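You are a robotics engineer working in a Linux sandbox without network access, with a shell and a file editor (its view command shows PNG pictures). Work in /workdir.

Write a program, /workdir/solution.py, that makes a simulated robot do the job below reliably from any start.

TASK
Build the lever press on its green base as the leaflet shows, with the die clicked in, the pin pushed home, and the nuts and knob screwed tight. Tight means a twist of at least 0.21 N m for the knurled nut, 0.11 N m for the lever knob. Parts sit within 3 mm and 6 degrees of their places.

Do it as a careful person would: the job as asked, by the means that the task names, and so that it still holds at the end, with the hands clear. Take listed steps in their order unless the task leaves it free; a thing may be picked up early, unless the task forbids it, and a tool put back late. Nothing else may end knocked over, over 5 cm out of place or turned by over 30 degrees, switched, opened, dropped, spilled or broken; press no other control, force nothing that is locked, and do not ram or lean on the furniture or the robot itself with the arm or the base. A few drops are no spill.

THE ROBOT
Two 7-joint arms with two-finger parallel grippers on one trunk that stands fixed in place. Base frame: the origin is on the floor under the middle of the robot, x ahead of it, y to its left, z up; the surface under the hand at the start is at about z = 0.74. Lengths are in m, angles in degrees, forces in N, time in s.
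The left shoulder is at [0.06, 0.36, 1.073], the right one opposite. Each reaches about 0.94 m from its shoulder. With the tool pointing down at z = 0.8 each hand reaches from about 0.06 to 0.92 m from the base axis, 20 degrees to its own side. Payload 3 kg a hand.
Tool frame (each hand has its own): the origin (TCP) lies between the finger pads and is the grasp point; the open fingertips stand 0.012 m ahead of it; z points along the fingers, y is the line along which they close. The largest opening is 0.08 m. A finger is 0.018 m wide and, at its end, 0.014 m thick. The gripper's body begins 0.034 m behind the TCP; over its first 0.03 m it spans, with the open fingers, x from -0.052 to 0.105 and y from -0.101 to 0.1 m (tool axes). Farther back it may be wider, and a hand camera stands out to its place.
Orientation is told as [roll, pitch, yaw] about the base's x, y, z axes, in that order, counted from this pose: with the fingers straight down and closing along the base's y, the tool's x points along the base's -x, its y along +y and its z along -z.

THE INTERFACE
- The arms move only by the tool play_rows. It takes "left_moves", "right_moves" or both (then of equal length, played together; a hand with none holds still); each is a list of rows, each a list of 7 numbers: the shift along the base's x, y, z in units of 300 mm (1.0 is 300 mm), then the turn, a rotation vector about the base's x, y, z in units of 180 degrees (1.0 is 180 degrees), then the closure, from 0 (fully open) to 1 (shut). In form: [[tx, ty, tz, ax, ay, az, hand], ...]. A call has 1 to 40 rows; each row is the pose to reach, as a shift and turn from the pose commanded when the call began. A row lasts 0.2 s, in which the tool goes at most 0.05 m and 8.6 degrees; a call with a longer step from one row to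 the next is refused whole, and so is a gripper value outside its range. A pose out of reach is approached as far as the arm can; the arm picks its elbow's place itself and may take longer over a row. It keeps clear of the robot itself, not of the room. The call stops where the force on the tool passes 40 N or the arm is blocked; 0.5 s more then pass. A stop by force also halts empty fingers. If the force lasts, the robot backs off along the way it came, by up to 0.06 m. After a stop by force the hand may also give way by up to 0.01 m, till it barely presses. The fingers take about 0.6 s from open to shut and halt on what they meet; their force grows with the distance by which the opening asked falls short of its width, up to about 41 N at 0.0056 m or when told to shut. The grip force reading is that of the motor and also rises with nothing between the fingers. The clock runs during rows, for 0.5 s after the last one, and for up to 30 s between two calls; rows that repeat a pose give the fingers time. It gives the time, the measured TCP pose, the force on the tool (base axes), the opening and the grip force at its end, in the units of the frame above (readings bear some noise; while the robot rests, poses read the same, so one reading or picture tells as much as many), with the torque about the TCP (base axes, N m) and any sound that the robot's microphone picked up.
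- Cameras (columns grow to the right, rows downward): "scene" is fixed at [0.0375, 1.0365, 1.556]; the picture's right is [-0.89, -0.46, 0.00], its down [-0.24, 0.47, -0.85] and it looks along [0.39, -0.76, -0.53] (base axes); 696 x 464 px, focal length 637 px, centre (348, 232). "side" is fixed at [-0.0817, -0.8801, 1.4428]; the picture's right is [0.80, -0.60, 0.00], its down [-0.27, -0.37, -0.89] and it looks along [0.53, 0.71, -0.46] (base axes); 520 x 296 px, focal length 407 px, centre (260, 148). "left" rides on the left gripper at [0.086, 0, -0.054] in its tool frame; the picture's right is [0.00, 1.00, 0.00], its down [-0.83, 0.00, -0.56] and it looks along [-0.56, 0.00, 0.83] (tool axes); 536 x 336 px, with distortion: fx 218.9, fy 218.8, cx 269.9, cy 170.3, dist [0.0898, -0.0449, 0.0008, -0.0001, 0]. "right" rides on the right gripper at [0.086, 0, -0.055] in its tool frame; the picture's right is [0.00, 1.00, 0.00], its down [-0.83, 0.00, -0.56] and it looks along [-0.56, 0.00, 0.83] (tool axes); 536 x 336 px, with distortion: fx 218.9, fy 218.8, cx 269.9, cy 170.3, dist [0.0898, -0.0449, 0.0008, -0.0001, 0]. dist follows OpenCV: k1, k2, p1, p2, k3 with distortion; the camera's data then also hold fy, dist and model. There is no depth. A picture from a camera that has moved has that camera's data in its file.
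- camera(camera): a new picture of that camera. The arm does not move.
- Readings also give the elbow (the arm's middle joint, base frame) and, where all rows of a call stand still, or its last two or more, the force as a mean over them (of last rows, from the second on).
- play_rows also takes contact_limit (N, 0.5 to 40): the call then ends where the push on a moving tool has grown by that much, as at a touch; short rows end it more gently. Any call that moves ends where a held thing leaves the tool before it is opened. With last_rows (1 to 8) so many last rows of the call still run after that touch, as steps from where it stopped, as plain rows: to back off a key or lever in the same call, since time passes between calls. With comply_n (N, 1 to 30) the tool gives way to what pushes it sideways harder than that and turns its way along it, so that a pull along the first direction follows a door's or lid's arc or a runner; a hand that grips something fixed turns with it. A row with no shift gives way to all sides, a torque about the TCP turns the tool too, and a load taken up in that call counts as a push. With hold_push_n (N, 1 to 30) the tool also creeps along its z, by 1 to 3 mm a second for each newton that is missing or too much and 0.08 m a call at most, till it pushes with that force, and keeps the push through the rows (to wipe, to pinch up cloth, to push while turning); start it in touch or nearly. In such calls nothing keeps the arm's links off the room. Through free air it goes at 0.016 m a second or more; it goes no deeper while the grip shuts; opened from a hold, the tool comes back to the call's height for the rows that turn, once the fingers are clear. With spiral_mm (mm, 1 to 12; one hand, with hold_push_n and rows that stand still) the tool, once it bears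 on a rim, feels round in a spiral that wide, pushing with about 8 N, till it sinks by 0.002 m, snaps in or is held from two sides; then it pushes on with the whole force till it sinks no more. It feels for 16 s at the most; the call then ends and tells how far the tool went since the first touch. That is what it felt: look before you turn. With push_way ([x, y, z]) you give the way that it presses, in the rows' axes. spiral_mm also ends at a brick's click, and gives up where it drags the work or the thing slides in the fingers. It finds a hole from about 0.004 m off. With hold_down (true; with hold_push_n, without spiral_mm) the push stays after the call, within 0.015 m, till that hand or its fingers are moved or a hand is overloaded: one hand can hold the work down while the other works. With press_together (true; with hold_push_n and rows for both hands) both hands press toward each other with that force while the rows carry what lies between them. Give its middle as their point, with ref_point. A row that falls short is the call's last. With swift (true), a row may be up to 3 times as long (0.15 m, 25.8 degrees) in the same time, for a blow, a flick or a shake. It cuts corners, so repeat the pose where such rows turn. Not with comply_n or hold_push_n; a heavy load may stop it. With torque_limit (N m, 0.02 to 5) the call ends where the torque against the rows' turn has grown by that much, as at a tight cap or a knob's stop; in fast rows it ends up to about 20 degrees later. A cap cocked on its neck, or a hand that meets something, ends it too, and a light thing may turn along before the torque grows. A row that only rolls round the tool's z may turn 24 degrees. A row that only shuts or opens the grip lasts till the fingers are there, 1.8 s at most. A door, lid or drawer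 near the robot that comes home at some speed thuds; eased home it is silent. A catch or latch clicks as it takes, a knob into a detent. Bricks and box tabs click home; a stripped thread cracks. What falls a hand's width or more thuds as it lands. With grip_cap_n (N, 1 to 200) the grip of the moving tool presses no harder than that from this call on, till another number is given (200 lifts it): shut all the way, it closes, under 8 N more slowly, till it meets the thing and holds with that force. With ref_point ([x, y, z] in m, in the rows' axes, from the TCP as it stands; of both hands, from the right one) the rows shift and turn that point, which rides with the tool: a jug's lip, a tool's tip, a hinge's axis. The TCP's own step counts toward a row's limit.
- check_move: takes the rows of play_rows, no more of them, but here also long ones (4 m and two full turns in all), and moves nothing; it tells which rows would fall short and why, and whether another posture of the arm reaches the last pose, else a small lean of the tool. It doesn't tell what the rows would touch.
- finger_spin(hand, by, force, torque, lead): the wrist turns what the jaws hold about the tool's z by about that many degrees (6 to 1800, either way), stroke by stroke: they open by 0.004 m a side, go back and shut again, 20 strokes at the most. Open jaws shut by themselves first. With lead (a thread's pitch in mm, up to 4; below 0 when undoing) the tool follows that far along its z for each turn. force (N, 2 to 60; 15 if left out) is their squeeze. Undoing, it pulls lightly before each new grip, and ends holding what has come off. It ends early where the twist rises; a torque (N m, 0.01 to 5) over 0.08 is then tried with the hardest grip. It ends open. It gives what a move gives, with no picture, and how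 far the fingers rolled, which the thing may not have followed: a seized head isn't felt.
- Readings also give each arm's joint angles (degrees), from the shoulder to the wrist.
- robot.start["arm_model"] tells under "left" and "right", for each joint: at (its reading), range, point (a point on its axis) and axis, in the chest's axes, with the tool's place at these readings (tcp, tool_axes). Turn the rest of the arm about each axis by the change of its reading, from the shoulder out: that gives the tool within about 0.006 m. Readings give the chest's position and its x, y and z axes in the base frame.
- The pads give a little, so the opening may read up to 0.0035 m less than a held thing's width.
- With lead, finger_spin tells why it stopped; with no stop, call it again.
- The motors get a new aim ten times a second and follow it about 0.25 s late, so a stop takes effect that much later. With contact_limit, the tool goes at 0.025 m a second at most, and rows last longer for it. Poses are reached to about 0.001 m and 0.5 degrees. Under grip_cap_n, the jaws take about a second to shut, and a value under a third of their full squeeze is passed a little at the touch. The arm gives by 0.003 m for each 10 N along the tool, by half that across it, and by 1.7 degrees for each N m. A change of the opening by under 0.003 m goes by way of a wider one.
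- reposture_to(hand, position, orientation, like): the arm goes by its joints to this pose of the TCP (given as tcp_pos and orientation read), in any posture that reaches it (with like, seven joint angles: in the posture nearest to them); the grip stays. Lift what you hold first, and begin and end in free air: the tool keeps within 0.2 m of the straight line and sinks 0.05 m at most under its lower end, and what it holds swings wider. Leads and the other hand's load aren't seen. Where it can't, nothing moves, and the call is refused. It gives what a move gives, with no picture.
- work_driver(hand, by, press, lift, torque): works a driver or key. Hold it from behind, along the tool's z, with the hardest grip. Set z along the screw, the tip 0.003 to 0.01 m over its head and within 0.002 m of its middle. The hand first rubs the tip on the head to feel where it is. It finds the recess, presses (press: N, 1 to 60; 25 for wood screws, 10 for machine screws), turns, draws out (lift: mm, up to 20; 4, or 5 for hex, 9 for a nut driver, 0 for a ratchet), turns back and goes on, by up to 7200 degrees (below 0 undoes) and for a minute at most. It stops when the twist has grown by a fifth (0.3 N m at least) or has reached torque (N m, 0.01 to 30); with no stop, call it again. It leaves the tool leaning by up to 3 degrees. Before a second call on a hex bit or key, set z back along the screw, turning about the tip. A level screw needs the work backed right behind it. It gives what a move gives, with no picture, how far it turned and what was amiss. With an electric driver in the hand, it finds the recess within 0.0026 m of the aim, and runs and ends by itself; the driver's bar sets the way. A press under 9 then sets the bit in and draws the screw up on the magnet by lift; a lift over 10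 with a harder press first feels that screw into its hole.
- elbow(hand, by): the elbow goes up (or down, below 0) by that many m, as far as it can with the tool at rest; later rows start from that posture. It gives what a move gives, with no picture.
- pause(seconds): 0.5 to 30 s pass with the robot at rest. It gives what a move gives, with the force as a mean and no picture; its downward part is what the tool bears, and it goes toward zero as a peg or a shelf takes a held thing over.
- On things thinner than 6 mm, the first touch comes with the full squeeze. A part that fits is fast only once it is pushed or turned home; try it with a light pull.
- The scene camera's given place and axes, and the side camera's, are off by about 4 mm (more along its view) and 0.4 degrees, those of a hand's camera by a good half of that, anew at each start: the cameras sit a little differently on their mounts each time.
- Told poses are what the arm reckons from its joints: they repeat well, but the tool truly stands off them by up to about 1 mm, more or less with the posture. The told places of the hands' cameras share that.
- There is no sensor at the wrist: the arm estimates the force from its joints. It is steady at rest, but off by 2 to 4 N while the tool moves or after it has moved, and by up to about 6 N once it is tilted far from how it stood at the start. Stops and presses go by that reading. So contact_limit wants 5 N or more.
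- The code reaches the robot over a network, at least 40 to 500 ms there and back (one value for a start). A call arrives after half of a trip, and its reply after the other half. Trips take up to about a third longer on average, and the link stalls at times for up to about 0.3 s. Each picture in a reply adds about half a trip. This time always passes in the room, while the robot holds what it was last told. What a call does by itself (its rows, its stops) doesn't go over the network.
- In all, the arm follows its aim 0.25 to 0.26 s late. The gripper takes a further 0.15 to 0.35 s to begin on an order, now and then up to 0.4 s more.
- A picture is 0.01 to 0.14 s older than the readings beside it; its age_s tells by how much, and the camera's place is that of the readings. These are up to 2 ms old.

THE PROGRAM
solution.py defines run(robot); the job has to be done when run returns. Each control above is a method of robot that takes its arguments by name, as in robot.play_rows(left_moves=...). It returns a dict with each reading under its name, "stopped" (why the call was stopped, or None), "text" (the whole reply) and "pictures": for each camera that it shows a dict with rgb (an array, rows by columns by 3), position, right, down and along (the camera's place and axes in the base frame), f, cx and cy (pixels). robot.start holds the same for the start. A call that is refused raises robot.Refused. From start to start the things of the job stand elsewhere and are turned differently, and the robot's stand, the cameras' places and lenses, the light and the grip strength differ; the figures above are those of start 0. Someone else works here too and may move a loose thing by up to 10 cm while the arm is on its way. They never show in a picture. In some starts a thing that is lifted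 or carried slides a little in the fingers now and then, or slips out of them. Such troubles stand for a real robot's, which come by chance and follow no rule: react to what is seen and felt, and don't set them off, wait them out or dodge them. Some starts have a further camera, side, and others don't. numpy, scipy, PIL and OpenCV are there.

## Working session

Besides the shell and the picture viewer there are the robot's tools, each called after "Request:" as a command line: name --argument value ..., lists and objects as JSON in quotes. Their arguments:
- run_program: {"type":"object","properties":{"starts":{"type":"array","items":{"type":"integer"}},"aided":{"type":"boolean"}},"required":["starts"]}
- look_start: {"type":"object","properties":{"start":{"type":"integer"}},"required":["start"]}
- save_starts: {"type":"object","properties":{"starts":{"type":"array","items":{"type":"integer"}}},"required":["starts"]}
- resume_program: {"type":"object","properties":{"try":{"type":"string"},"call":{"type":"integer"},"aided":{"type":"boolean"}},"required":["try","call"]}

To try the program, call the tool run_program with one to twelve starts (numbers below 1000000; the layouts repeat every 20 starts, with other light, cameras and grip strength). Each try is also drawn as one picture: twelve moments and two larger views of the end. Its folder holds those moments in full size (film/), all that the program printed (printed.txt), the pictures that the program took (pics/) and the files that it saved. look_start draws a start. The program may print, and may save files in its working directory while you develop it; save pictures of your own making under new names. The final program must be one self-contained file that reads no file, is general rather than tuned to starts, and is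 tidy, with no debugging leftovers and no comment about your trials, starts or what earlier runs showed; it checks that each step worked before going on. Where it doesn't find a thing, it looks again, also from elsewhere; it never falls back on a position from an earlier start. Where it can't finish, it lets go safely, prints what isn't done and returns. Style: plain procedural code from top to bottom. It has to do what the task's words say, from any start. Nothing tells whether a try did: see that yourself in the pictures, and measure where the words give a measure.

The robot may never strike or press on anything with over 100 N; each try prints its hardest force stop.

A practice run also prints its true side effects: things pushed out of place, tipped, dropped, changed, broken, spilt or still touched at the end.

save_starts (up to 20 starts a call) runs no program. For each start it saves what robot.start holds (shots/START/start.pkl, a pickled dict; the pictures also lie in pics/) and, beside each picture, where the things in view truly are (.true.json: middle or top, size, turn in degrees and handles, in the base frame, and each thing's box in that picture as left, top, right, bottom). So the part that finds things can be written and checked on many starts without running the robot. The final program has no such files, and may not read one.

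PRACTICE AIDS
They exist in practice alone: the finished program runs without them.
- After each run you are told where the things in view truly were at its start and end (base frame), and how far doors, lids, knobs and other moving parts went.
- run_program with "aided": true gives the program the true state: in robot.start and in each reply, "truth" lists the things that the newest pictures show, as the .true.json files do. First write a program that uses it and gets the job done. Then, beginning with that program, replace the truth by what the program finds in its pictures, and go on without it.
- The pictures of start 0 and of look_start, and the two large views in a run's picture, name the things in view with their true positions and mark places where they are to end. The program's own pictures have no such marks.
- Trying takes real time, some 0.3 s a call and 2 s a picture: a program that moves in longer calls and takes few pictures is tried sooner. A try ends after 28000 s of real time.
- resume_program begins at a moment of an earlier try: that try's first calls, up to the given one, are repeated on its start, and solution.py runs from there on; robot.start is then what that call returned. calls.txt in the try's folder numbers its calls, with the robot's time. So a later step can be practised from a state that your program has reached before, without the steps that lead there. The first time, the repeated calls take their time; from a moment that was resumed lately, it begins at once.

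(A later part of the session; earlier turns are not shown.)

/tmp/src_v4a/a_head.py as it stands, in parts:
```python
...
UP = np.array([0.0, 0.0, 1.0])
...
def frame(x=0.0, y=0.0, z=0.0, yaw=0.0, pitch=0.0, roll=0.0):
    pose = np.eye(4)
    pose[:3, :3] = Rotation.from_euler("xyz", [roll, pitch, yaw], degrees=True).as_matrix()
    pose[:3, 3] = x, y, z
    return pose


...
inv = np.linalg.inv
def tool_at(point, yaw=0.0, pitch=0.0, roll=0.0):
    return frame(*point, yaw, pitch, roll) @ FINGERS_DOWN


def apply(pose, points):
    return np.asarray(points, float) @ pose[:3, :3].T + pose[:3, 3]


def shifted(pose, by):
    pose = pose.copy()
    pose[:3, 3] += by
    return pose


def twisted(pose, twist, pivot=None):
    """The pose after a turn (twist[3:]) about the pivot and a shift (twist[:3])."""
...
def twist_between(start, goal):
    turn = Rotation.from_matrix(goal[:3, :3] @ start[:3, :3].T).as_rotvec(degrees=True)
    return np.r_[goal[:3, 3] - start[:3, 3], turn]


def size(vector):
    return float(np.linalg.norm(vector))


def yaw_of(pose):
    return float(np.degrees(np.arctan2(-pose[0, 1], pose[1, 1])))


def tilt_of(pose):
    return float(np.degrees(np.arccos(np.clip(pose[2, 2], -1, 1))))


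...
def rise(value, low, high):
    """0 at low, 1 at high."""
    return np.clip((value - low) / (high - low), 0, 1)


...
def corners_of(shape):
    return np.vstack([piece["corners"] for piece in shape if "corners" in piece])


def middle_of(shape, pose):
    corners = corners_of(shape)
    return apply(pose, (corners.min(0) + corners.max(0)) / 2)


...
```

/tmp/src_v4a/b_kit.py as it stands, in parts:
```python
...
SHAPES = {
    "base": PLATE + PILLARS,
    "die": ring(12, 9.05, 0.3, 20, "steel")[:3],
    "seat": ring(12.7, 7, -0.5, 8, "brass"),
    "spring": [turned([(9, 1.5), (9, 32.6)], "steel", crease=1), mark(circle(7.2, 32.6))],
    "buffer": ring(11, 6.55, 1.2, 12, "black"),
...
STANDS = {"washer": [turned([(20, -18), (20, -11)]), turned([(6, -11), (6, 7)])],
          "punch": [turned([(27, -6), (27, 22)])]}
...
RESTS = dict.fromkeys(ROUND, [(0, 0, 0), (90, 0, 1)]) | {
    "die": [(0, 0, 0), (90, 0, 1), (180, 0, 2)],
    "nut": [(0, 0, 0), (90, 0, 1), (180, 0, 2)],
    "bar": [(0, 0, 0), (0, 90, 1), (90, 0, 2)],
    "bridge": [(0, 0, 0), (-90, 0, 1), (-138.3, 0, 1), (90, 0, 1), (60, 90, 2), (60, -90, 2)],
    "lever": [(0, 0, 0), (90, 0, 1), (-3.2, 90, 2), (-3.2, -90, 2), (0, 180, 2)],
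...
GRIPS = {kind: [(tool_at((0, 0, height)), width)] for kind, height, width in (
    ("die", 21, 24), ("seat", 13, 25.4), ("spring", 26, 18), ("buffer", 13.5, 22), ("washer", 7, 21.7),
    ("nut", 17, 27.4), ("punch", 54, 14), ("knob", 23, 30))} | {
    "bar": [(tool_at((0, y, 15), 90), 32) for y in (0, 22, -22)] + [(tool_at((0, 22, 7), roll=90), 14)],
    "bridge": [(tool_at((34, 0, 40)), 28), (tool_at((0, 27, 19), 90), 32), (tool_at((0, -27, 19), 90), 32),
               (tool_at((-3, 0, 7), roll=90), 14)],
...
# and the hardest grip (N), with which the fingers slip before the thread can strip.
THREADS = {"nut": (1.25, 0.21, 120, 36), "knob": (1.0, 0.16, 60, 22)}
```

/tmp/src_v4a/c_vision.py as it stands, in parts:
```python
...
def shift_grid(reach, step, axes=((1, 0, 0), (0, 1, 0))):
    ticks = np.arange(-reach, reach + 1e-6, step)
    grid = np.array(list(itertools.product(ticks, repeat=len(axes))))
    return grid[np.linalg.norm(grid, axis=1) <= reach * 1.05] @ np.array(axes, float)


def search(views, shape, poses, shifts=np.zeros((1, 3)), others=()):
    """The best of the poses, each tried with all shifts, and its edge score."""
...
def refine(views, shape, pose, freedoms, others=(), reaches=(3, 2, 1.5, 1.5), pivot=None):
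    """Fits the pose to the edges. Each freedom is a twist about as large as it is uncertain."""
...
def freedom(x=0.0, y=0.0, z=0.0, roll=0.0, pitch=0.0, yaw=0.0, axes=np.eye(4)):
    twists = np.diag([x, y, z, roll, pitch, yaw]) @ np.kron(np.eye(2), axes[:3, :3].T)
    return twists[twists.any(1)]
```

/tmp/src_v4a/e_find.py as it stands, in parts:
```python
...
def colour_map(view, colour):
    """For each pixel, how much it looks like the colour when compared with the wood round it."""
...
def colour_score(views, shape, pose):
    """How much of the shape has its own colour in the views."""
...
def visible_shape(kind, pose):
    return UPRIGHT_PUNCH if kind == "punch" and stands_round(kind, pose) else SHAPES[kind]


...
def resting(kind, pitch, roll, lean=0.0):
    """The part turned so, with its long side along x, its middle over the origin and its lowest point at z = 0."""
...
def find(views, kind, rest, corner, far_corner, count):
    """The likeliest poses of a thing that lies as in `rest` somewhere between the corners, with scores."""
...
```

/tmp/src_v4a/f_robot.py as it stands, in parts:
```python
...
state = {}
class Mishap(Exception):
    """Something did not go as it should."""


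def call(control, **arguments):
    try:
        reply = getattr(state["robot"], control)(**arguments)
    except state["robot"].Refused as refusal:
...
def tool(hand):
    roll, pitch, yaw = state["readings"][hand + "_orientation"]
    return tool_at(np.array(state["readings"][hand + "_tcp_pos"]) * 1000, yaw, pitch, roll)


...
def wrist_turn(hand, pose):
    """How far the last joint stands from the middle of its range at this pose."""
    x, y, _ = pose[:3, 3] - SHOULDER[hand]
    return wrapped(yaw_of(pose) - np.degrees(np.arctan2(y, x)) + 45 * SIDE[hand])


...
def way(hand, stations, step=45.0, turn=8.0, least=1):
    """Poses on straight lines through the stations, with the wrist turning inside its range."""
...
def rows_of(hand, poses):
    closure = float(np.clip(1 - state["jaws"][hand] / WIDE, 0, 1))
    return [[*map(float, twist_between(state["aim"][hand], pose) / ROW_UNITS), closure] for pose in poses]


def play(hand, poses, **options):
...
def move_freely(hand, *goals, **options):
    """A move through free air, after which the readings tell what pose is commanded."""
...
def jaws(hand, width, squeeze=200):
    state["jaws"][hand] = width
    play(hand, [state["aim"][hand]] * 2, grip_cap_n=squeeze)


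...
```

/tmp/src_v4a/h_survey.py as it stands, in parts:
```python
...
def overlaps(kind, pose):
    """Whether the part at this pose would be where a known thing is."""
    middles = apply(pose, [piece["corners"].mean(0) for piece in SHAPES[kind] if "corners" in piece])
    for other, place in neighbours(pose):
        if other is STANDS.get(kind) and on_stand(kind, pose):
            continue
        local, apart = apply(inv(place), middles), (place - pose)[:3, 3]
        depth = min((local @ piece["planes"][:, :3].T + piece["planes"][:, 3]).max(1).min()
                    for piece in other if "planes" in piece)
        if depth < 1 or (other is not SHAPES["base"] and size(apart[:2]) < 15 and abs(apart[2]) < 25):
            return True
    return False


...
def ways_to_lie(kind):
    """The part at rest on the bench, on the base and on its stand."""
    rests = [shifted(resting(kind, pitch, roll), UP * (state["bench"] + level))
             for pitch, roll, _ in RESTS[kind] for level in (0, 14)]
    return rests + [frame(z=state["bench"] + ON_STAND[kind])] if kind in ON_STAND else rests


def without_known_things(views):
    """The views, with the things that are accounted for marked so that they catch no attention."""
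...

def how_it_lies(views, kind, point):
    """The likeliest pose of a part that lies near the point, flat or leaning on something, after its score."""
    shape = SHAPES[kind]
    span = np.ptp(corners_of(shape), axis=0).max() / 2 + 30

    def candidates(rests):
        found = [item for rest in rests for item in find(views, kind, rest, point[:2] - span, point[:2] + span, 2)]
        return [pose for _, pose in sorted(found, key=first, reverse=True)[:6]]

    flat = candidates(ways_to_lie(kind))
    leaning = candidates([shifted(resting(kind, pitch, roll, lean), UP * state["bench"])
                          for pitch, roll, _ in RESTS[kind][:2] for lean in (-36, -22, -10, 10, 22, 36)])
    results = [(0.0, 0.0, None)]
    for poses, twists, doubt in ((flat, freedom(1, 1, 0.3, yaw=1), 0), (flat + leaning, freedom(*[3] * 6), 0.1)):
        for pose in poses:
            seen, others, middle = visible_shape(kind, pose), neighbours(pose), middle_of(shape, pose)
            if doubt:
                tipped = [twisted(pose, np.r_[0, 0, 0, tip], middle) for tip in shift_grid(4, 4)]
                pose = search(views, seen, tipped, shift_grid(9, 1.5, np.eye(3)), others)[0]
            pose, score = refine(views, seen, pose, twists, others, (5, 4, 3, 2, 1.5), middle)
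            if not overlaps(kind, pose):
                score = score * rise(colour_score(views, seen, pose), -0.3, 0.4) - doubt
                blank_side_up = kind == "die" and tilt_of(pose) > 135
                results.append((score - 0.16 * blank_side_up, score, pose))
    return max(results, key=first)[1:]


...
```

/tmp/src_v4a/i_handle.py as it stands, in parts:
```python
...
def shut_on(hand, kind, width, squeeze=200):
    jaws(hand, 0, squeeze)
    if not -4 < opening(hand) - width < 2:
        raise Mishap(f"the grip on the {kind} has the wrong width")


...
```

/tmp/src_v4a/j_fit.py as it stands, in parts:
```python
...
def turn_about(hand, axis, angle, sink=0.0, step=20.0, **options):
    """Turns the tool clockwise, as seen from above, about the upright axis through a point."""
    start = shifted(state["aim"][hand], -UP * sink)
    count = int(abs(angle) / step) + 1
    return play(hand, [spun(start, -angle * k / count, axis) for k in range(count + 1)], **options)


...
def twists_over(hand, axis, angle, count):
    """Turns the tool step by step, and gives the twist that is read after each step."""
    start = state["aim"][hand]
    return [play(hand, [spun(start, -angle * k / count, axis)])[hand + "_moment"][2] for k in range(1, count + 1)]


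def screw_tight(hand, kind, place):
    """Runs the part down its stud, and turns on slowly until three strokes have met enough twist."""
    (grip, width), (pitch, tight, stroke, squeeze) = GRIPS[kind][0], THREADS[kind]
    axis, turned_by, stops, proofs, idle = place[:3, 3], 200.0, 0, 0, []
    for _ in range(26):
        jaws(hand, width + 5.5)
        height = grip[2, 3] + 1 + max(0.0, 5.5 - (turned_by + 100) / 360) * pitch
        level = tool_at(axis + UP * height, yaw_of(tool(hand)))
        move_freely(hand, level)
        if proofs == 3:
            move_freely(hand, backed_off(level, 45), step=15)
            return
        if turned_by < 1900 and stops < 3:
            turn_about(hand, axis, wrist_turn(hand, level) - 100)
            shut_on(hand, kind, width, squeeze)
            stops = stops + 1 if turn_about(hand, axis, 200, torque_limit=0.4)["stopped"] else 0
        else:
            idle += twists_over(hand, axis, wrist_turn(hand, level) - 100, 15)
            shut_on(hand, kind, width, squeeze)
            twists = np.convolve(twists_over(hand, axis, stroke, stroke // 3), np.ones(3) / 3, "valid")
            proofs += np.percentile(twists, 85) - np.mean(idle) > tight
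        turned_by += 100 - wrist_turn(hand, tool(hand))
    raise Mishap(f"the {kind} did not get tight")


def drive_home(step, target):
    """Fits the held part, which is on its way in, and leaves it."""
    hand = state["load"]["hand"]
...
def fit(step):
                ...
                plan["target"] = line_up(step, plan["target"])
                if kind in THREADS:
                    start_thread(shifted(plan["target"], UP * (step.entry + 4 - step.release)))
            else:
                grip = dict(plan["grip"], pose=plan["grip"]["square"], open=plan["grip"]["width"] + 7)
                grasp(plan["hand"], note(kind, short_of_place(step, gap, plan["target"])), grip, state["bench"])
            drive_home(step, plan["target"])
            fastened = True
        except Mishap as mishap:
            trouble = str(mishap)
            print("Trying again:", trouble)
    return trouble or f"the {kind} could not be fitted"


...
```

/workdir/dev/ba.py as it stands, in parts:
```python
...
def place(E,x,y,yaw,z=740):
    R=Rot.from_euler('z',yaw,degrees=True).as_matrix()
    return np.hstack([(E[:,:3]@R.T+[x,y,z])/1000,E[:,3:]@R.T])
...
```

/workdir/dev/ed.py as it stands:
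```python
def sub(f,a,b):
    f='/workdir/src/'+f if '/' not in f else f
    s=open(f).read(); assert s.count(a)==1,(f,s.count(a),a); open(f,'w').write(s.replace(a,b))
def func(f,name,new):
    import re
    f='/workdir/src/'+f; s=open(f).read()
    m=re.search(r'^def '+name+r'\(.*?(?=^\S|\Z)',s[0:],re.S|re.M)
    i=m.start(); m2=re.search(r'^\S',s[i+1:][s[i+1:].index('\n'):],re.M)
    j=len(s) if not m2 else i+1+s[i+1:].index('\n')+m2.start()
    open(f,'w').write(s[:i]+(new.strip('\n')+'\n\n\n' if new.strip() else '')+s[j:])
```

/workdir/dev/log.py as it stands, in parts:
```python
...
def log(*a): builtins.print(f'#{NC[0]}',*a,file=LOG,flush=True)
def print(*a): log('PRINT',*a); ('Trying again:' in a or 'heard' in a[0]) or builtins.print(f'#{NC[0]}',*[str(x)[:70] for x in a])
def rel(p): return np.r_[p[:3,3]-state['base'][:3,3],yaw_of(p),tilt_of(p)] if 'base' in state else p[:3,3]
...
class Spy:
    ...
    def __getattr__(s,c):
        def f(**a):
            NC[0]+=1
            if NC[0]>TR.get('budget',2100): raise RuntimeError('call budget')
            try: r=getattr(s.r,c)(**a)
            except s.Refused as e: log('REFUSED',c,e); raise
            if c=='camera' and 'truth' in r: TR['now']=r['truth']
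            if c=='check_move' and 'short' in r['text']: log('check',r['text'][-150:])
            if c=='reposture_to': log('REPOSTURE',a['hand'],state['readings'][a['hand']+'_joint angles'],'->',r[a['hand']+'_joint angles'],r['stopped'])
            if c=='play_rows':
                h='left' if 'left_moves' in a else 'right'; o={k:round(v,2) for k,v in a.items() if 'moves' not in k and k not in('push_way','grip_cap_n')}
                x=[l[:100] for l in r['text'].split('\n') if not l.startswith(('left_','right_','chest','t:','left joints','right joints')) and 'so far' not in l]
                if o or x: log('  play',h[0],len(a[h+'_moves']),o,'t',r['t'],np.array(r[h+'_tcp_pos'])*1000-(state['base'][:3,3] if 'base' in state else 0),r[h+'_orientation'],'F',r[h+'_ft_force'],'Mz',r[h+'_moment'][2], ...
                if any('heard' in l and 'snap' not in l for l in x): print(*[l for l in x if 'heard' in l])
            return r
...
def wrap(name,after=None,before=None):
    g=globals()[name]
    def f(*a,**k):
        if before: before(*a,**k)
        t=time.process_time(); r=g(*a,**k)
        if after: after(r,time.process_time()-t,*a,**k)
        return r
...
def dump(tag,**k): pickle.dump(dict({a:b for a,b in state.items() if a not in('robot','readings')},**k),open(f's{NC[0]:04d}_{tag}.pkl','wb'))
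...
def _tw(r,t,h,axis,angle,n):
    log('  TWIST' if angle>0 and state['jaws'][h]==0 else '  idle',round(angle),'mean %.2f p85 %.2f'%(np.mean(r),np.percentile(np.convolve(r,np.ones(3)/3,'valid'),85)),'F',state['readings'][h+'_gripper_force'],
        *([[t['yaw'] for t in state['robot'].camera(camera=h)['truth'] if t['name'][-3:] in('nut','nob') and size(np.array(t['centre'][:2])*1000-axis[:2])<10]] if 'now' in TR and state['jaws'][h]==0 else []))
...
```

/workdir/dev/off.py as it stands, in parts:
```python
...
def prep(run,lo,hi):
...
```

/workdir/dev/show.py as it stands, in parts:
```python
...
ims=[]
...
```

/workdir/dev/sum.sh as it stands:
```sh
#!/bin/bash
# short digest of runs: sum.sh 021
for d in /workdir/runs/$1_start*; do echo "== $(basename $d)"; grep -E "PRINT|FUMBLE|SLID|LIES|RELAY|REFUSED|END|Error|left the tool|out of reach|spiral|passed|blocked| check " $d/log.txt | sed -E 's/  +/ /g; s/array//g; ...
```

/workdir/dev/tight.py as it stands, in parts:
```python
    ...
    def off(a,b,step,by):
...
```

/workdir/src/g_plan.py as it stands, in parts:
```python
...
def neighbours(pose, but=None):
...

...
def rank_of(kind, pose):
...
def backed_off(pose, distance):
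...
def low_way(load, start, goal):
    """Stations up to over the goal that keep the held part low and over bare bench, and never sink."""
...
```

```bash
cd /workdir; python - <<'E'
exec(open('dev/ed.py').read())
func('j_fit.py','screw_tight','''
def screw_tight(hand, kind, place):
    """Runs the part down its stud, then turns on slowly till the fingers slip round it with more than the
    twist that counts as tight. The less twist there is to spare, the more of these strokes it takes."""
    (grip, width), (pitch, tight, stroke, squeeze) = GRIPS[kind][0], THREADS[kind]
    axis, turned_by, stops, proof, idle = place[:3, 3], 200.0, 0, 0.0, []
    for _ in range(36):
        jaws(hand, width + 5.5)
        height = grip[2, 3] + 1 + max(0.0, 5.5 - (turned_by + 100) / 360) * pitch
        level = tool_at(axis + UP * height, yaw_of(tool(hand)))
        move_freely(hand, level)
        if proof > 0.48:
            move_freely(hand, backed_off(level, 45), step=15)
            return
        if turned_by < 1900 and stops < 3:
            turn_about(hand, axis, wrist_turn(hand, level) - 100)
            shut_on(hand, kind, width, squeeze)
            stops = stops + 1 if turn_about(hand, axis, 200, torque_limit=0.4)["stopped"] else 0
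        else:
            idle += twists_over(hand, axis, wrist_turn(hand, level) - 100, 15)
            shut_on(hand, kind, width, squeeze)
            twists = np.convolve(twists_over(hand, axis, stroke, stroke // 3), np.ones(3) / 3, "valid")
            spare = np.percentile(twists, 95) - np.mean(idle) - tight
            proof += max(spare, 0.05) if spare > 0 else -proof / 4
        turned_by += 100 - wrist_turn(hand, tool(hand))
    raise Mishap(f"the {kind} did not get tight")
''')
sub('b_kit.py','"knob": (1.0, 0.16, 60, 22)','"knob": (1.0, 0.11, 60, 17)')
sub('f_robot.py','''    """Something did not go as it should."""
''','''    """Something did not go as it should."""


# The other errors arise where a picture shows nothing of the thing that is measured in it.
MISHAPS = (Mishap, ValueError, IndexError, cv2.error)
''')
s=open('src/j_fit.py').read(); print(s.count('except Mishap as mishap')); open('src/j_fit.py','w').write(s.replace('except Mishap as mishap','except MISHAPS as mishap'))
E
cat dev/mkresume.py
```

```text
2
# mkresume.py 022_start61 951 [nsteps] -> builds solution.py that goes on from that state pickle
import sys,glob,pickle,base64,os,zlib
f=sorted(glob.glob(f'/workdir/runs/{sys.argv[1]}/s{int(sys.argv[2]):04d}_*.pkl'))[0]
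S=pickle.load(open(f,'rb')); S['stands']=[(len(a),b) for a,b in S['stands']]
open('/tmp/resume.py','w').write('''
import base64,zlib
def get_to_know_bench():
    S=pickle.loads(zlib.decompress(base64.b64decode(%r))); TR['from']=S.pop('step')
    S['stands']=[(STANDS['punch' if a==1 else 'washer'],b) for a,b in S['stands']]
    state.update(S)
_fit=fit; TR['budget']=330
def fit(step):
    k=[j for j,s in enumerate(STEPS) if s is step][0]
    return None if k<TR['from'] else _fit(step) if k<TR['from']+%d else 'practice over'
_run2=run
def run(robot):
    robot.start.update(robot.pause(seconds=0.5)); _run2(robot)
'''%(base64.b64encode(zlib.compress(pickle.dumps(S))),int(sys.argv[3]) if len(sys.argv)>3 else 99))
os.system('python /workdir/dev/build.py dev/log.py /tmp/resume.py')
```

```bash
cd /workdir && python - <<'E'
exec(open('dev/ed.py').read())
sub('j_fit.py','proof += max(spare, 0.05) if spare > 0 else -proof / 4','proof += max(spare, 0.05) * (spare > 0)')
s=open('dev/log.py').read().replace("p85 %.2f","p95 %.2f").replace("'valid'),85)","'valid'),95)").replace("'budget',2100","'budget',2800"); open('dev/log.py','w').write(s)
E
cat > dev/neardrop.py <<'E'

# ======== practice only: drops lever, pin and knob close to the press (append to a resume build)
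TR['budget']=800; DROPS={'lever':2,'pin':2,'knob':1}; rng=np.random.default_rng()
_carry=carry
def carry(goal):
    load=state['load']; hand,kind=load['hand'],load['thing']['kind']
    if DROPS.get(kind) and goal[2,3]>state['bench']+100:
        DROPS[kind]-=1
        poses=way(hand,[state['aim'][hand],*low_way(load,state['aim'][hand],goal)],28); poses+=poses[-1:]*4
        k=int(rng.choice([j for j in range(len(poses)-3) if size((poses[j+2]-state['base'])[:2,3])<110])); a=max(k-10,0)
        for j in range(0,a,20): play(hand,poses[j:min(j+20,a)])
        rows=rows_of(hand,poses[a:k+4])
        for r in rows[-4:]: r[6]=1-(load['grip']['width']+8)/80
        call('play_rows',**{hand+'_moves':rows}); state['aim'][hand]=poses[k+3]
        log('FUMBLE',kind,rel(poses[k+2]))
        jaws(hand,0)
    _carry(goal)
def screw_tight(*a): raise RuntimeError('practice over')
wrap('shove',lambda r,t,th: log('PRINT shove',r,rel(th['pose'])))
E
sed -i "s#os.system('python /workdir/dev/build.py dev/log.py /tmp/resume.py')#os.system('python /workdir/dev/build.py dev/log.py /tmp/resume.py '+' '.join(sys.argv[4:]))#" dev/mkresume.py; ls runs/029_start107/s106*; python dev/mkresume.py 029_start107 1061 99 dev/neardrop.py
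```

```text
runs/029_start107/s1061_lever.pkl
runs/029_start107/s1061_plan.pkl
1885 lines
```

Request:
resume_program --try "029_start107" --call 1061 --aided true

```text
start 107: the program ran to its end; ended at 4328 s after 718 calls; force stops 0; side effects: none; picture: runs/033_start107/film.png
truly, at the start (base frame, m): spring seat middle [0.57, -0.034, 0.744], turned 3.0 degrees; return spring middle [0.293, 0.254, 0.757], turned 18.0 degrees; rubber buffer middle [0.377, -0.165, 0.746], turned -93.0 degrees; thick washer middle [0.396, -0.227, 0.76], turned -91.0 degrees; spring seat middle [0.625, 0.083, 0.744], turned 54.0 degrees; return spring middle [0.33, 0.126, 0.757], turned -66.0 degrees; rubber buffer middle [0.53, 0.208, 0.746], turned 81.0 degrees; thick washer middle [0.396, -0.277, 0.76], turned -91.0 degrees; slide bar middle [0.501, 0.099, 0.747], turned 124.0 degrees; punch middle [0.391, -0.004, 0.78], turned -104.0 degrees; press bridge middle [0.578, -0.26, 0.765], turned 15.0 degrees; press lever middle [0.343, -0.397, 0.75], turned 80.0 degrees; pivot pin middle [0.334, -0.026, 0.747], turned -114.0 degrees; nest die middle [0.387, 0.159, 0.75], turned -137.0 degrees; knurled nut middle [0.547, -0.365, 0.748], turned 3.0 degrees; knurled nut middle [0.453, -0.241, 0.748], turned 108.0 degrees
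truly, at the end (base frame, m): spring seat middle [0.495, -0.108, 0.758], turned 54.0 degrees; return spring middle [0.494, -0.108, 0.779], turned 5.0 degrees; rubber buffer middle [0.495, -0.108, 0.816], turned -59.0 degrees; thick washer middle [0.494, -0.012, 0.839], turned -79.0 degrees; spring seat middle [0.495, -0.012, 0.758], turned 21.0 degrees; return spring middle [0.494, -0.012, 0.779], turned -73.0 degrees; thick washer middle [0.494, -0.108, 0.839], turned -103.0 degrees; slide bar middle [0.495, -0.06, 0.803], turned 90.0 degrees; punch middle [0.495, -0.061, 0.82], turned -112.0 degrees; press bridge middle [0.509, -0.06, 0.848], turned -90.0 degrees; press lever middle [0.44, -0.029, 0.805], turned 136.0 degrees; pivot pin middle [0.474, 0.1, 0.747], turned -60.0 degrees; nest die middle [0.495, -0.06, 0.758], turned -84.0 degrees; knurled nut middle [0.495, -0.012, 0.85], turned 2.0 degrees; knurled nut middle [0.495, -0.108, 0.85], turned 10.0 degrees; lever knob middle [0.306, -0.228, 0.757], turned 100.0 degrees
#717 Stopped: no hand can get at the lever. Not fitted: lever, pin, knob
```

```bash
cd /workdir; dev/sum.sh 033 200 | grep -v " check " | head -14; ls runs/033_start107/pics | tail -5; python dev/show.py /tmp/a.png 2 1.3 - $(ls runs/033_start107/pics/*.png | tail -4)
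```

```text
== 033_start107
#1 PLAN pin left RELAY cost 15.7 pick [-169.1 17.6 13.5 -113.8 180. ] put [-10.4 144.1 13.5 -60. 180. ] 
#31 FUMBLE lever [ 1.1 -0. 158.7 179.9 179.8]
#32 PRINT Trying again: the lever slipped out of the fingers
#72 LIES lever 4 views at [ 204.5 -109.8 24.6] score 0.42 (([205.3, -17.5, 11.2]), ([-172.8, 90. ]), 2) [[-54.0, 31.0, 66.0, 136.0, 105]] 65 s
#84 LIES lever 4 views at [200.7 -73. 24.6] score 0.42 (([212.9, -88.9, 11.1]), ([-174.9, 90. ]), 2) [[-54.0, 31.0, 66.0, 136.0, 105]] 63 s
#97 LIES lever 4 views at [-11.2 -0. 15. ] score 0.35 (([32.8, -0.4, 24.6]), ([ 0.8, 90. ]), 2) [[-54.0, 31.0, 66.0, 136.0, 105]] 68 s
#132 LIES lever 4 views at [-266. -77.7 24.6] score 0.27 (([-280. , -167.9, 79.7]), ([178.3, 95. ]), 3) [[-54.0, 31.0, 66.0, 136.0, 105]] 41 s
#148 LIES lever 4 views at [-266.1 -51.5 24.6] score 0.33 (([-279.5, -145.3, 75.6]), ([178.4, 94.9]), 3) [[-54.0, 31.0, 66.0, 136.0, 105]] 44 s
#161 LIES lever 4 views at [179.7 94. 23.8] score 0.37 (([194.6, 98.1, 10.8]), ([-172.4, 90. ]), 2) [[-54.0, 31.0, 66.0, 136.0, 105]] 56 s
#192 LIES lever 4 views at [195.4 -27.1 24.6] score 0.40 (([209.2, -98.4, 9.6]), ([ 96., 180.]), 2) [[-54.0, 31.0, 66.0, 136.0, 105]] 53 s
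#206 LIES lever 4 views at [205. 10. 10.6] score 0.45 (([212.5, -88.4, 11.4]), ([-175.1, 90. ]), 2) [[-54.0, 31.0, 66.0, 136.0, 105]] 53 s
#206 PRINT shove False [ 202.3 -89.4 11.4 -175.1 90. ]
#206 PRINT Trying again: no hand can get at the lever
1851_right.png
1854_right.json
1854_right.png
1857_right.json
1857_right.png
```

View /tmp/a.png

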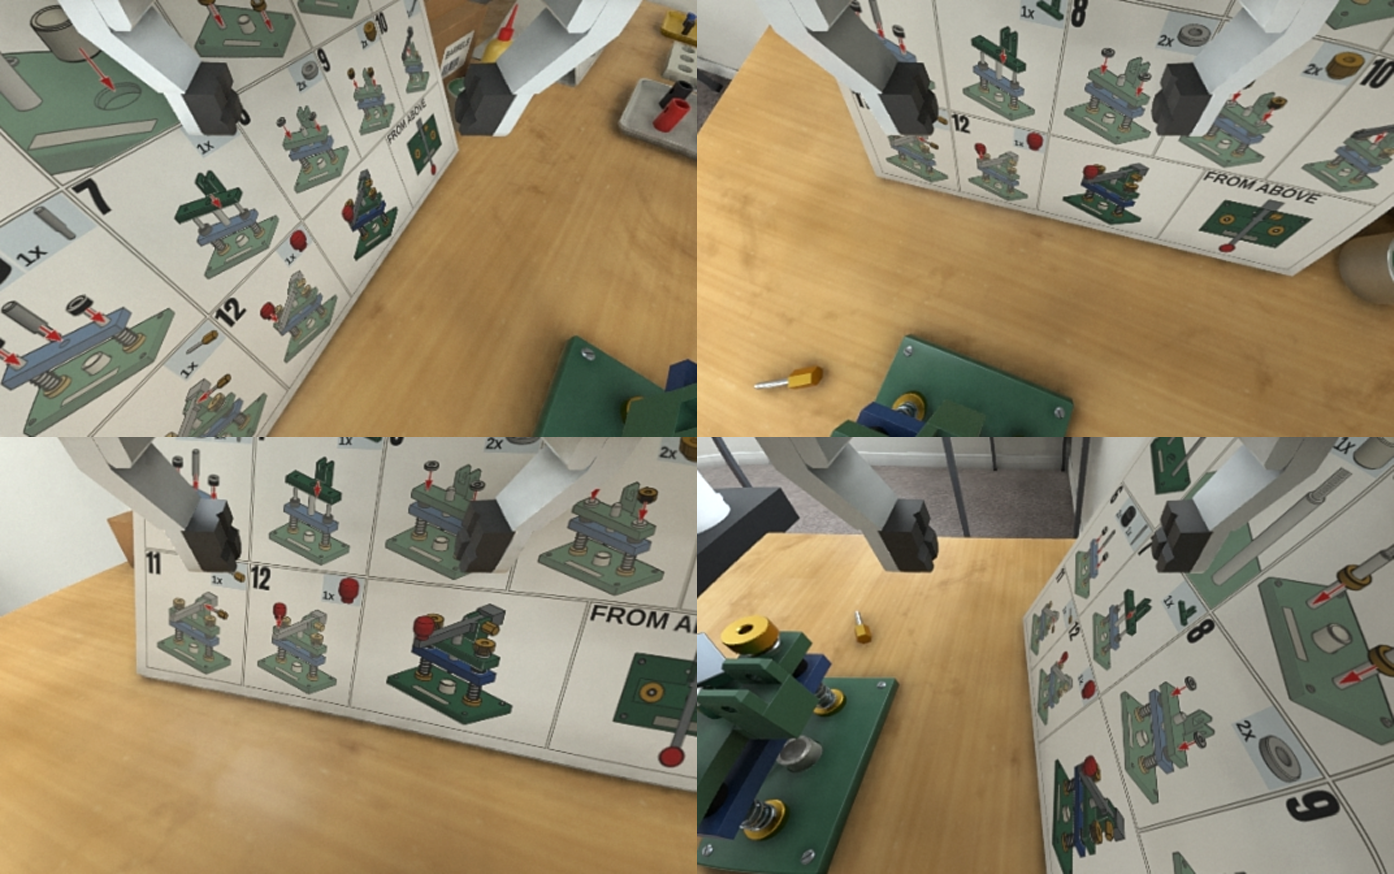

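```bash
cd /workdir; cat dev/off.py | head -50; ls runs/033_start107/v0*.pkl | head -42 | xargs -n1 basename | tr '\n' ' '; python - <<'E'
import pickle,cv2,numpy as np,glob
F=sorted(glob.glob('/workdir/runs/033_start107/v0*.pkl'))
F=[f for f in F if 33<=int(f[-8:-4])<=60]
ims=[cv2.imdecode(pickle.load(open(f,'rb'))['png'],1)[...,::-1] for f in F[:6]]
cv2.imwrite('/tmp/a.png',np.vstack([np.hstack(ims[:3]),np.hstack(ims[3:6])]))
E
```

```text
import os; os.environ['OMP_NUM_THREADS']='1'; os.environ['OPENBLAS_NUM_THREADS']='1'
import sys,glob,pickle,time
sys.path.insert(0,'/workdir/dev')
from ut import load,save,grid
for f in sorted(glob.glob('/workdir/src/*.py')): exec(compile(open(f).read(),f,'exec'))
np.set_printoptions(precision=2,suppress=True,linewidth=170)
def mkview(f,mount=None):
    p=load(f); h=p.get('hand') or ('left' if 'left' in os.path.basename(f) else 'right')
    v=make_view(p,p['tcp'][0]*1000,p['read'][h+'_grip_width']*1000 if 'read' in p else 80,NOMINAL_MOUNT if mount is None else mount[h])
    v['hand']=h; v['thing']=p.get('thing'); v['truth']=p.get('truth'); v['B']=p.get('B'); v['file']=f
    return v
def overlay(v,items,k=4,pad=10,wh=None,others=(),gain=True):
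    uv=np.vstack([project(v,outline(v,s,p,others)[0]) if not isinstance(s,np.ndarray) else project(v,s) for s,p in items])
    if len(uv)==0: return np.zeros((10,10,3),np.uint8)
    lo=(uv.min(0)-pad).astype(int); hi=(uv.max(0)+pad).astype(int)
    if wh: lo=((lo+hi)/2-np.array(wh)/2).astype(int); hi=lo+wh
    g=min(2,230/np.percentile(v['rgb'][max(lo[1],0):hi[1],max(lo[0],0):hi[0]],98)) if gain else 1
    M=np.array([[k,0,(0.5-lo[0])*k-0.5],[0,k,(0.5-lo[1])*k-0.5]],float)
    im=np.clip(cv2.warpAffine(v['rgb']*np.float32(g),M,tuple(((hi-lo)*k).astype(int)),flags=cv2.INTER_CUBIC),0,255).astype(np.uint8)
    for q in np.round((uv-lo+0.5)*k-1).astype(int): cv2.rectangle(im,tuple(q),tuple(q+1),(255,0,255),-1)
    return np.ascontiguousarray(im[::-1,::-1])
def rectify(v,pose,xs,ys,res):
    x,y=np.meshgrid(np.arange(xs[0],xs[1],res),np.arange(ys[1],ys[0],-res))
    px=project(v,apply(pose,np.stack([x,y,0*x],-1)))
    return sample(v['rgb'],px,cv2.INTER_CUBIC),sample(v['mask'],px)
def ruled(im,xs,ys,res,step=5):
    im=np.clip(im*min(2.2,240/np.percentile(im,98)),0,255).astype(np.uint8).copy()
    for x in range(int(np.ceil(xs[0]/step))*step,int(xs[1]),step):
        for y in range(int(np.ceil(ys[0]/step))*step,int(ys[1]),step):
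            cv2.circle(im,(round((x-xs[0])/res),round((ys[1]-y)/res)),1 if x%10==0 and y%10==0 else 0,(0,255,255),-1)
        if x%10==0: cv2.putText(im,str(x),(round((x-xs[0])/res)-8,10),0,0.35,(255,255,255),1)
    for y in range(int(np.ceil(ys[0]/10))*10,int(ys[1]),10): cv2.putText(im,str(y),(0,round((ys[1]-y)/res)+4),0,0.35,(255,255,255),1)
    return im
def truepose(t):
    k=t['name'].split()[-1]; c=np.array(t['centre'])*1000; z=t['foot_top_z'][0]*1000
    if k=='bar': return frame(c[0],c[1],z,t['yaw']+90)
    if k=='bridge': return frame(c[0],c[1],z,t['yaw']+90)@frame(x=-15)
    if k=='lever': return frame(c[0],c[1],z,t['yaw']+90)
    if k=='pin': return frame(c[0],c[1],z,t['yaw']+90)@frame(y=-16.5)
    return frame(c[0],c[1],z)
def V(f):
    p=pickle.load(open(f,'rb')); p['rgb']=cv2.imdecode(p['png'],-1)
    v=make_view(p,p['tcp_mm'],p['opening'],p['mount']); v.update(load=p['load'],truth=p['truth'],things=p['things'],base=p['base'],file=f,raw=p['rgb'])
    return v
def views_of(run,lo=0,hi=99999): return [f for f in sorted(glob.glob(f'/workdir/runs/{run}/v*.pkl')) if lo<=int(f[-8:-4])<=hi]
def prep(run,lo,hi):
    views=[V(f) for f in views_of(run,lo,hi)]
    s=pickle.load(open([f for f in sorted(glob.glob(f'/workdir/runs/{run}/s[0-9]*.pkl')) if int(os.path.basename(f)[1:5])<=lo][-1],'rb')); state.update(s); state['things']=views[0]['things']
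    state['stands']=[(STANDS['punch' if len(a)==1 else 'washer'],b) for a,b in state['stands']]
    return views
v0004.pkl v0006.pkl v0009.pkl v0011.pkl v0014.pkl v0021.pkl v0023.pkl v0026.pkl v0028.pkl v0041.pkl v0045.pkl v0048.pkl v0051.pkl v0054.pkl v0057.pkl v0060.pkl v0063.pkl v0066.pkl v0069.pkl v0072.pkl v0075.pkl v0078.pkl v0081.pkl v0084.pkl v0088.pkl v0091.pkl v0094.pkl v0097.pkl v0101.pkl v0104.pkl v0107.pkl v0110.pkl v0113.pkl v0116.pkl v0120.pkl v0124.pkl v0128.pkl v0132.pkl v0136.pkl v0140.pkl v0144.pkl v0148.pkl 
```

View /tmp/a.png

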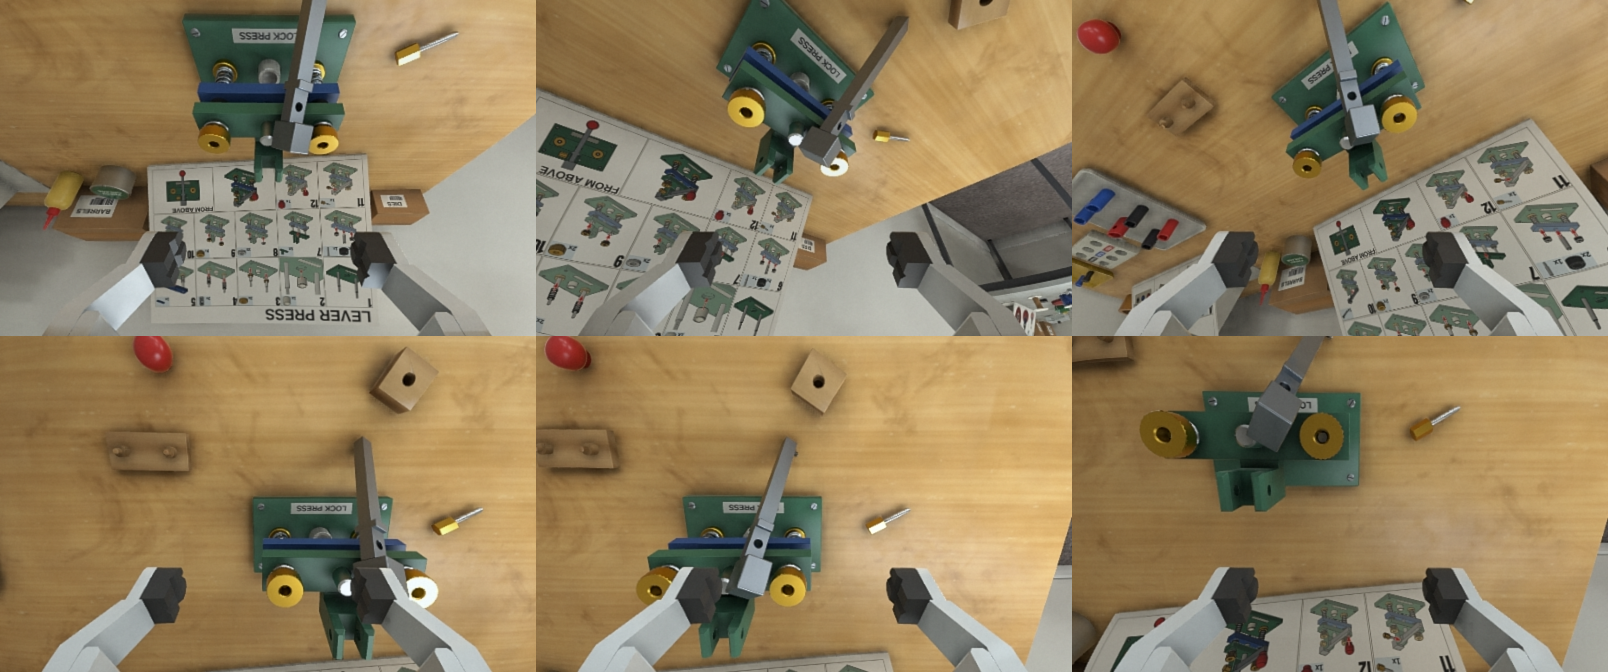

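```bash
cd /workdir && cp -r src /tmp/src_v5a && python - <<'E'
exec(open('dev/ed.py').read())
func('h_survey.py','how_it_lies','''
def how_it_lies(views, kind, point):
    """The likeliest pose of a part that lies near the point, flat or else leaning on something, after its score."""
    shape, poses, results = SHAPES[kind], [], [(0.0, 0.0, None)]
    span = np.ptp(corners_of(shape), axis=0).max() / 2 + 30
    leaning = [shifted(resting(kind, pitch, roll, lean), UP * state["bench"])
               for pitch, roll, _ in RESTS[kind] for lean in (-48, -35, -22, -10, 10, 22, 35, 48)]
    for rests, twists, doubt in ((ways_to_lie(kind), freedom(1, 1, 0.3, yaw=1), 0), (leaning, freedom(*[3] * 6), 0.1)):
        if max(results, key=first)[0] > 0.72:
            break
        found = [item for rest in rests for item in find(views, kind, rest, point[:2] - span, point[:2] + span, 2)]
        poses += [pose for _, pose in sorted(found, key=first, reverse=True)[:6]]
        for pose in poses:
            seen, others, middle = visible_shape(kind, pose), neighbours(pose), middle_of(shape, pose)
            if doubt:
                tipped = [twisted(pose, np.r_[0, 0, 0, tip], middle) for tip in shift_grid(4, 4)]
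                pose = search(views, seen, tipped, shift_grid(9, 1.5, np.eye(3)), others)[0]
            pose, score = refine(views, seen, pose, twists, others, (5, 4, 3, 2, 1.5), middle)
            if not overlaps(kind, pose):
                score = score * rise(colour_score(views, seen, pose), -0.3, 0.4) - doubt
                blank_side_up = kind == "die" and tilt_of(pose) > 135
                results.append((score - 0.16 * blank_side_up, score, pose))
    return max(results, key=first)[1:]
''')
sub('h_survey.py','''    for other, place in neighbours(pose):
        if other is STANDS''','''    if state["leaflet"] is not None and any(x > 0 and abs(y) < 210 for x, y, _ in apply(inv(state["leaflet"]), middles)):
        return True
    for other, place in neighbours(pose):
        if other is STANDS''')
E
cat > dev/lies3.py <<'E'
exec(open('/workdir/dev/off.py').read())
def test(run,lo,hi,kind,p):
    views=prep(run,lo,hi); B=state['base'][:3,3]; t=time.time()
    s,pose=how_it_lies(without_known_things(views),kind,B+p)
    print(run,kind,len(views),'%.2f'%s,pose is not None and (middle_of(SHAPES[kind],pose)-B,round(tilt_of(pose)),rank_of(kind,pose)),'%ds'%(time.time()-t),flush=True)
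    return views,pose
if __name__=='__main__':
    views,pose=test('033_start107',88,97,'lever',(-11,0,15))
    pickle.dump(pose,open('/tmp/pose.pkl','wb'))
E
python dev/lies3.py; grep -h LIES runs/022_*/log.txt | awk '{print $3,$(NF>14?0:0)}' | sed -E 's/.*LIES ([a-z]+).*score ([0-9.]+).*\), ([0-9])\).*/\1:\2:r\3/' | sort | tr '\n' ' '
```

```text
033_start107 lever 4 0.36 (array([32.75, -0.46, 24.59]), 90, 2) 109s
bar:0.94:r0 bar:0.94:r0 bar:0.95:r0 bar:0.95:r0 bar:0.95:r0 bar:0.96:r0 bar:0.96:r0 bridge:0.84:r0 bridge:0.86:r0 buffer:0.24:r1 buffer:0.29:r1 buffer:0.32:r1 buffer:0.85:r1 buffer:0.87:r0 buffer:0.88:r1 buffer:0.90:r0 buffer:0.91:r0 buffer:0.91:r0 buffer:0.91:r0 buffer:0.91:r0 buffer:0.91:r0 buffer:0.92:r0 buffer:0.92:r0 buffer:0.93:r0 die:0.39:r1 die:0.40:r1 die:0.77:r0 knob:0.90:r0 lever:0.43:r2 lever:0.44:r2 lever:0.44:r2 lever:0.44:r2 lever:0.44:r2 lever:0.45:r2 lever:0.45:r2 lever:0.45:r2 lever:0.45:r2 lever:0.45:r2 lever:0.45:r2 lever:0.46:r2 lever:0.46:r2 lever:0.46:r2 lever:0.46:r2 lever:0.46:r2 lever:0.71:r0 lever:0.71:r0 lever:0.71:r0 lever:0.71:r0 lever:0.71:r0 lever:0.72:r0 lever:0.72:r0 lever:0.72:r0 lever:0.72:r0 lever:0.72:r0 lever:0.72:r0 lever:0.72:r0 lever:0.72:r0 lever:0.72:r0 lever:0.72:r0 lever:0.72:r0 lever:0.72:r0 lever:0.75:r0 nut:0.22:r0 nut:0.75:r0 nut:0.75:r0 nut:0.75:r0 nut:0.75:r0 nut:0.75:r3 nut:0.76:r0 nut:0.76:r0 nut:0.76:r0 nut:0.76:r0 nut:0.77:r0 nut:0.77:r0 nut:0.77:r0 nut:0.77:r0 nut:0.77:r0 nut:0.78:r0 nut:0.78:r0 nut:0.79:r0 nut:0.79:r0 nut:0.79:r0 nut:0.79:r0 nut:0.80:r0 nut:0.81:r0 nut:0.84:r0 nut:0.84:r0 nut:0.85:r0 nut:0.87:r0 pin:0.17:r0 pin:0.19:r0 pin:0.25:r3 pin:0.27:r0 pin:0.28:r0 pin:0.30:r0 pin:0.30:r0 pin:0.31:r0 pin:0.32:r0 pin:0.33:r0 pin:0.33:r0 pin:0.33:r0 pin:0.33:r0 pin:0.33:r0 pin:0.34:r0 pin:0.34:r0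 pin:0.34:r0 pin:0.35:r0 pin:0.36:r0 pin:0.36:r0 pin:0.37:r0 pin:0.37:r0 pin:0.38:r0 pin:0.38:r0 pin:0.38:r0 pin:0.39:r0 pin:0.39:r0 pin:0.39:r0 pin:0.39:r0 pin:0.40:r0 pin:0.40:r0 pin:0.40:r0 pin:0.40:r0 pin:0.40:r0 pin:0.40:r0 pin:0.40:r0 pin:0.41:r0 pin:0.55:r0 pin:0.56:r0 pin:0.57:r0 pin:0.57:r0 pin:0.57:r0 pin:0.58:r0 pin:0.58:r0 pin:0.58:r0 pin:0.58:r0 pin:0.58:r0 pin:0.59:r0 pin:0.59:r0 pin:0.59:r0 pin:0.59:r0 pin:0.61:r0 pin:0.64:r0 pin:0.67:r0 pin:0.70:r0 pin:0.74:r0 punch:0.65:r1 seat:0.78:r0 seat:0.79:r0 seat:0.79:r0 seat:0.80:r0 seat:0.86:r0 seat:0.87:r0 seat:0.87:r0 spring:0.50:r1 spring:0.53:r1 spring:0.56:r1 spring:0.68:r0 spring:0.68:r0 spring:0.70:r0 washer:0.81:r0 washer:0.85:r0 washer:0.85:r0 washer:0.87:r0 
```

```bash
cd /workdir && cat > /tmp/t.py <<'E'
exec(open('/workdir/dev/off.py').read())
views=without_known_things(prep('033_start107',88,97)); B=state['base'][:3,3]; kind='lever'; shape=SHAPES[kind]; point=B+(-11,0,15)
best=(0,None)
for (pitch,roll,_) in RESTS[kind][2:4]:
  for lean in (-48,48):
    for yaw in (-28,-20,-12,152,160,168):
        p=frame(*(B+(-54,31,0)),yaw)@resting(kind,pitch,roll,lean); p=shifted(p,B+(-54,31,66)-middle_of(shape,p))
        p=search(views,shape,[p],shift_grid(6,1.5,np.eye(3)))[0]
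        p,s=refine(views,shape,p,freedom(*[3]*6),neighbours(p),(5,4,3,2,1.5),middle_of(shape,p))
        if s>best[0]: best=(s,p,roll,lean,yaw)
print(best[0],best[2:],middle_of(shape,best[1])-B,best[1][:3,:3],colour_score(views,shape,best[1]),overlaps(kind,best[1]))
pickle.dump(best[1],open('/tmp/pose.pkl','wb'))
for s,p in find(views,kind,shifted(resting(kind,-3.2,best[2],best[3]),UP*state['bench']),point[:2]-111,point[:2]+111,3): print('%.2f'%s,twist_between(p,best[1]))
ims=[np.vstack([v['raw'],np.dstack([colour_map(v,'steel')*v['unexplained']*255]*3).astype(np.uint8)]) for v in views]
cv2.imwrite('/tmp/a.png',cv2.resize(np.hstack(ims)[...,::-1],None,fx=.7,fy=.7))
E
python /tmp/t.py
```

```text
0.6929851361178822 (-90, -48, -12) [-54.69  30.44  65.67] [[ 0.65  0.57  0.51]
 [-0.17 -0.55  0.82]
 [ 0.74 -0.62 -0.26]] 0.8093588 True
0.06 [-190.95  -64.9     1.37  -16.31   -9.23 -128.67]
0.23 [ -0.72   0.34   1.37 -13.05   7.47 -10.9 ]
0.07 [-184.41  -30.02    1.37  -16.39   -8.51 -124.52]
```

View /tmp/a.png

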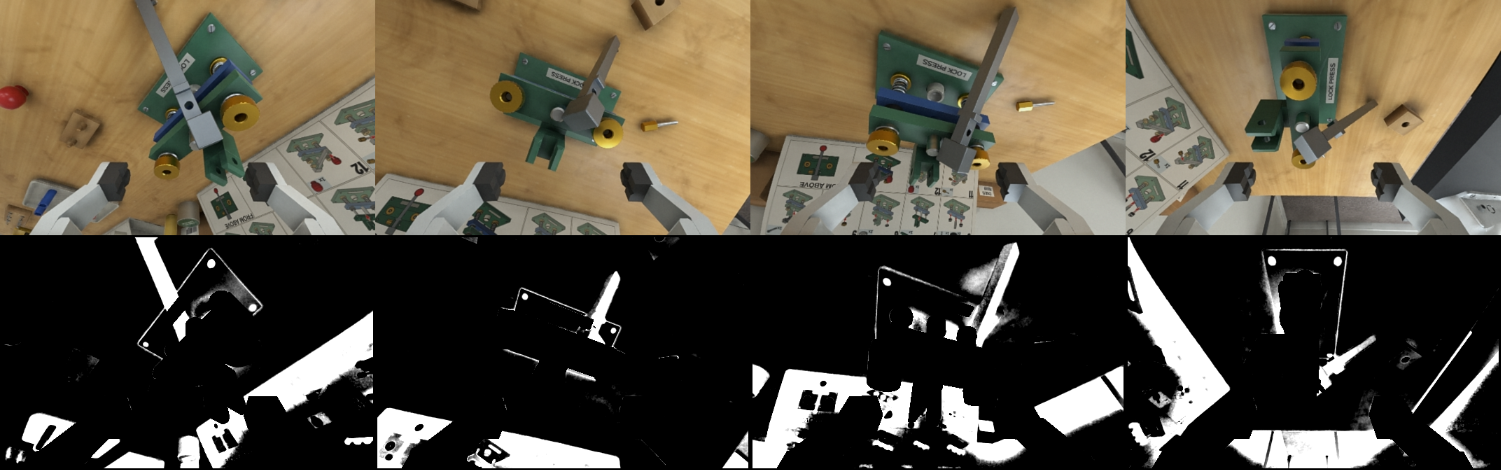

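```bash
cd /workdir && cat > /tmp/t.py <<'E'
exec(open('/workdir/dev/off.py').read())
views=without_known_things(prep('033_start107',88,97)); B=state['base'][:3,3]; kind='lever'; shape=SHAPES[kind]; point=B+(-11,0,15)
pose=pickle.load(open('/tmp/pose.pkl','rb'))
middles = apply(pose, [piece["corners"].mean(0) for piece in SHAPES[kind] if "corners" in piece])
print(middles-B, apply(inv(state['leaflet']),middles))
for other, place in neighbours(pose):
    local, apart = apply(inv(place), middles), (place - pose)[:3, 3]
    depth = min((local @ piece["planes"][:, :3].T + piece["planes"][:, 3]).max(1).min() for piece in other if "planes" in piece)
    if depth<6 or size(apart[:2])<20: print(place[:3,3]-B,depth,apart)
E
python /tmp/t.py
```

```text
[[-63.63  29.89  57.94]
 [-37.13  23.06  88.33]
 [ -9.68  18.84 117.28]
 [-97.51  48.54  10.32]] [[-256.77   89.11   57.94]
 [-231.11   79.59   88.33]
 [-204.25   72.57  117.28]
 [-288.55  111.15   10.32]]
[-102.95   55.77    6.  ] -10.32163668200792 [-43.12  33.77 -62.39]
```

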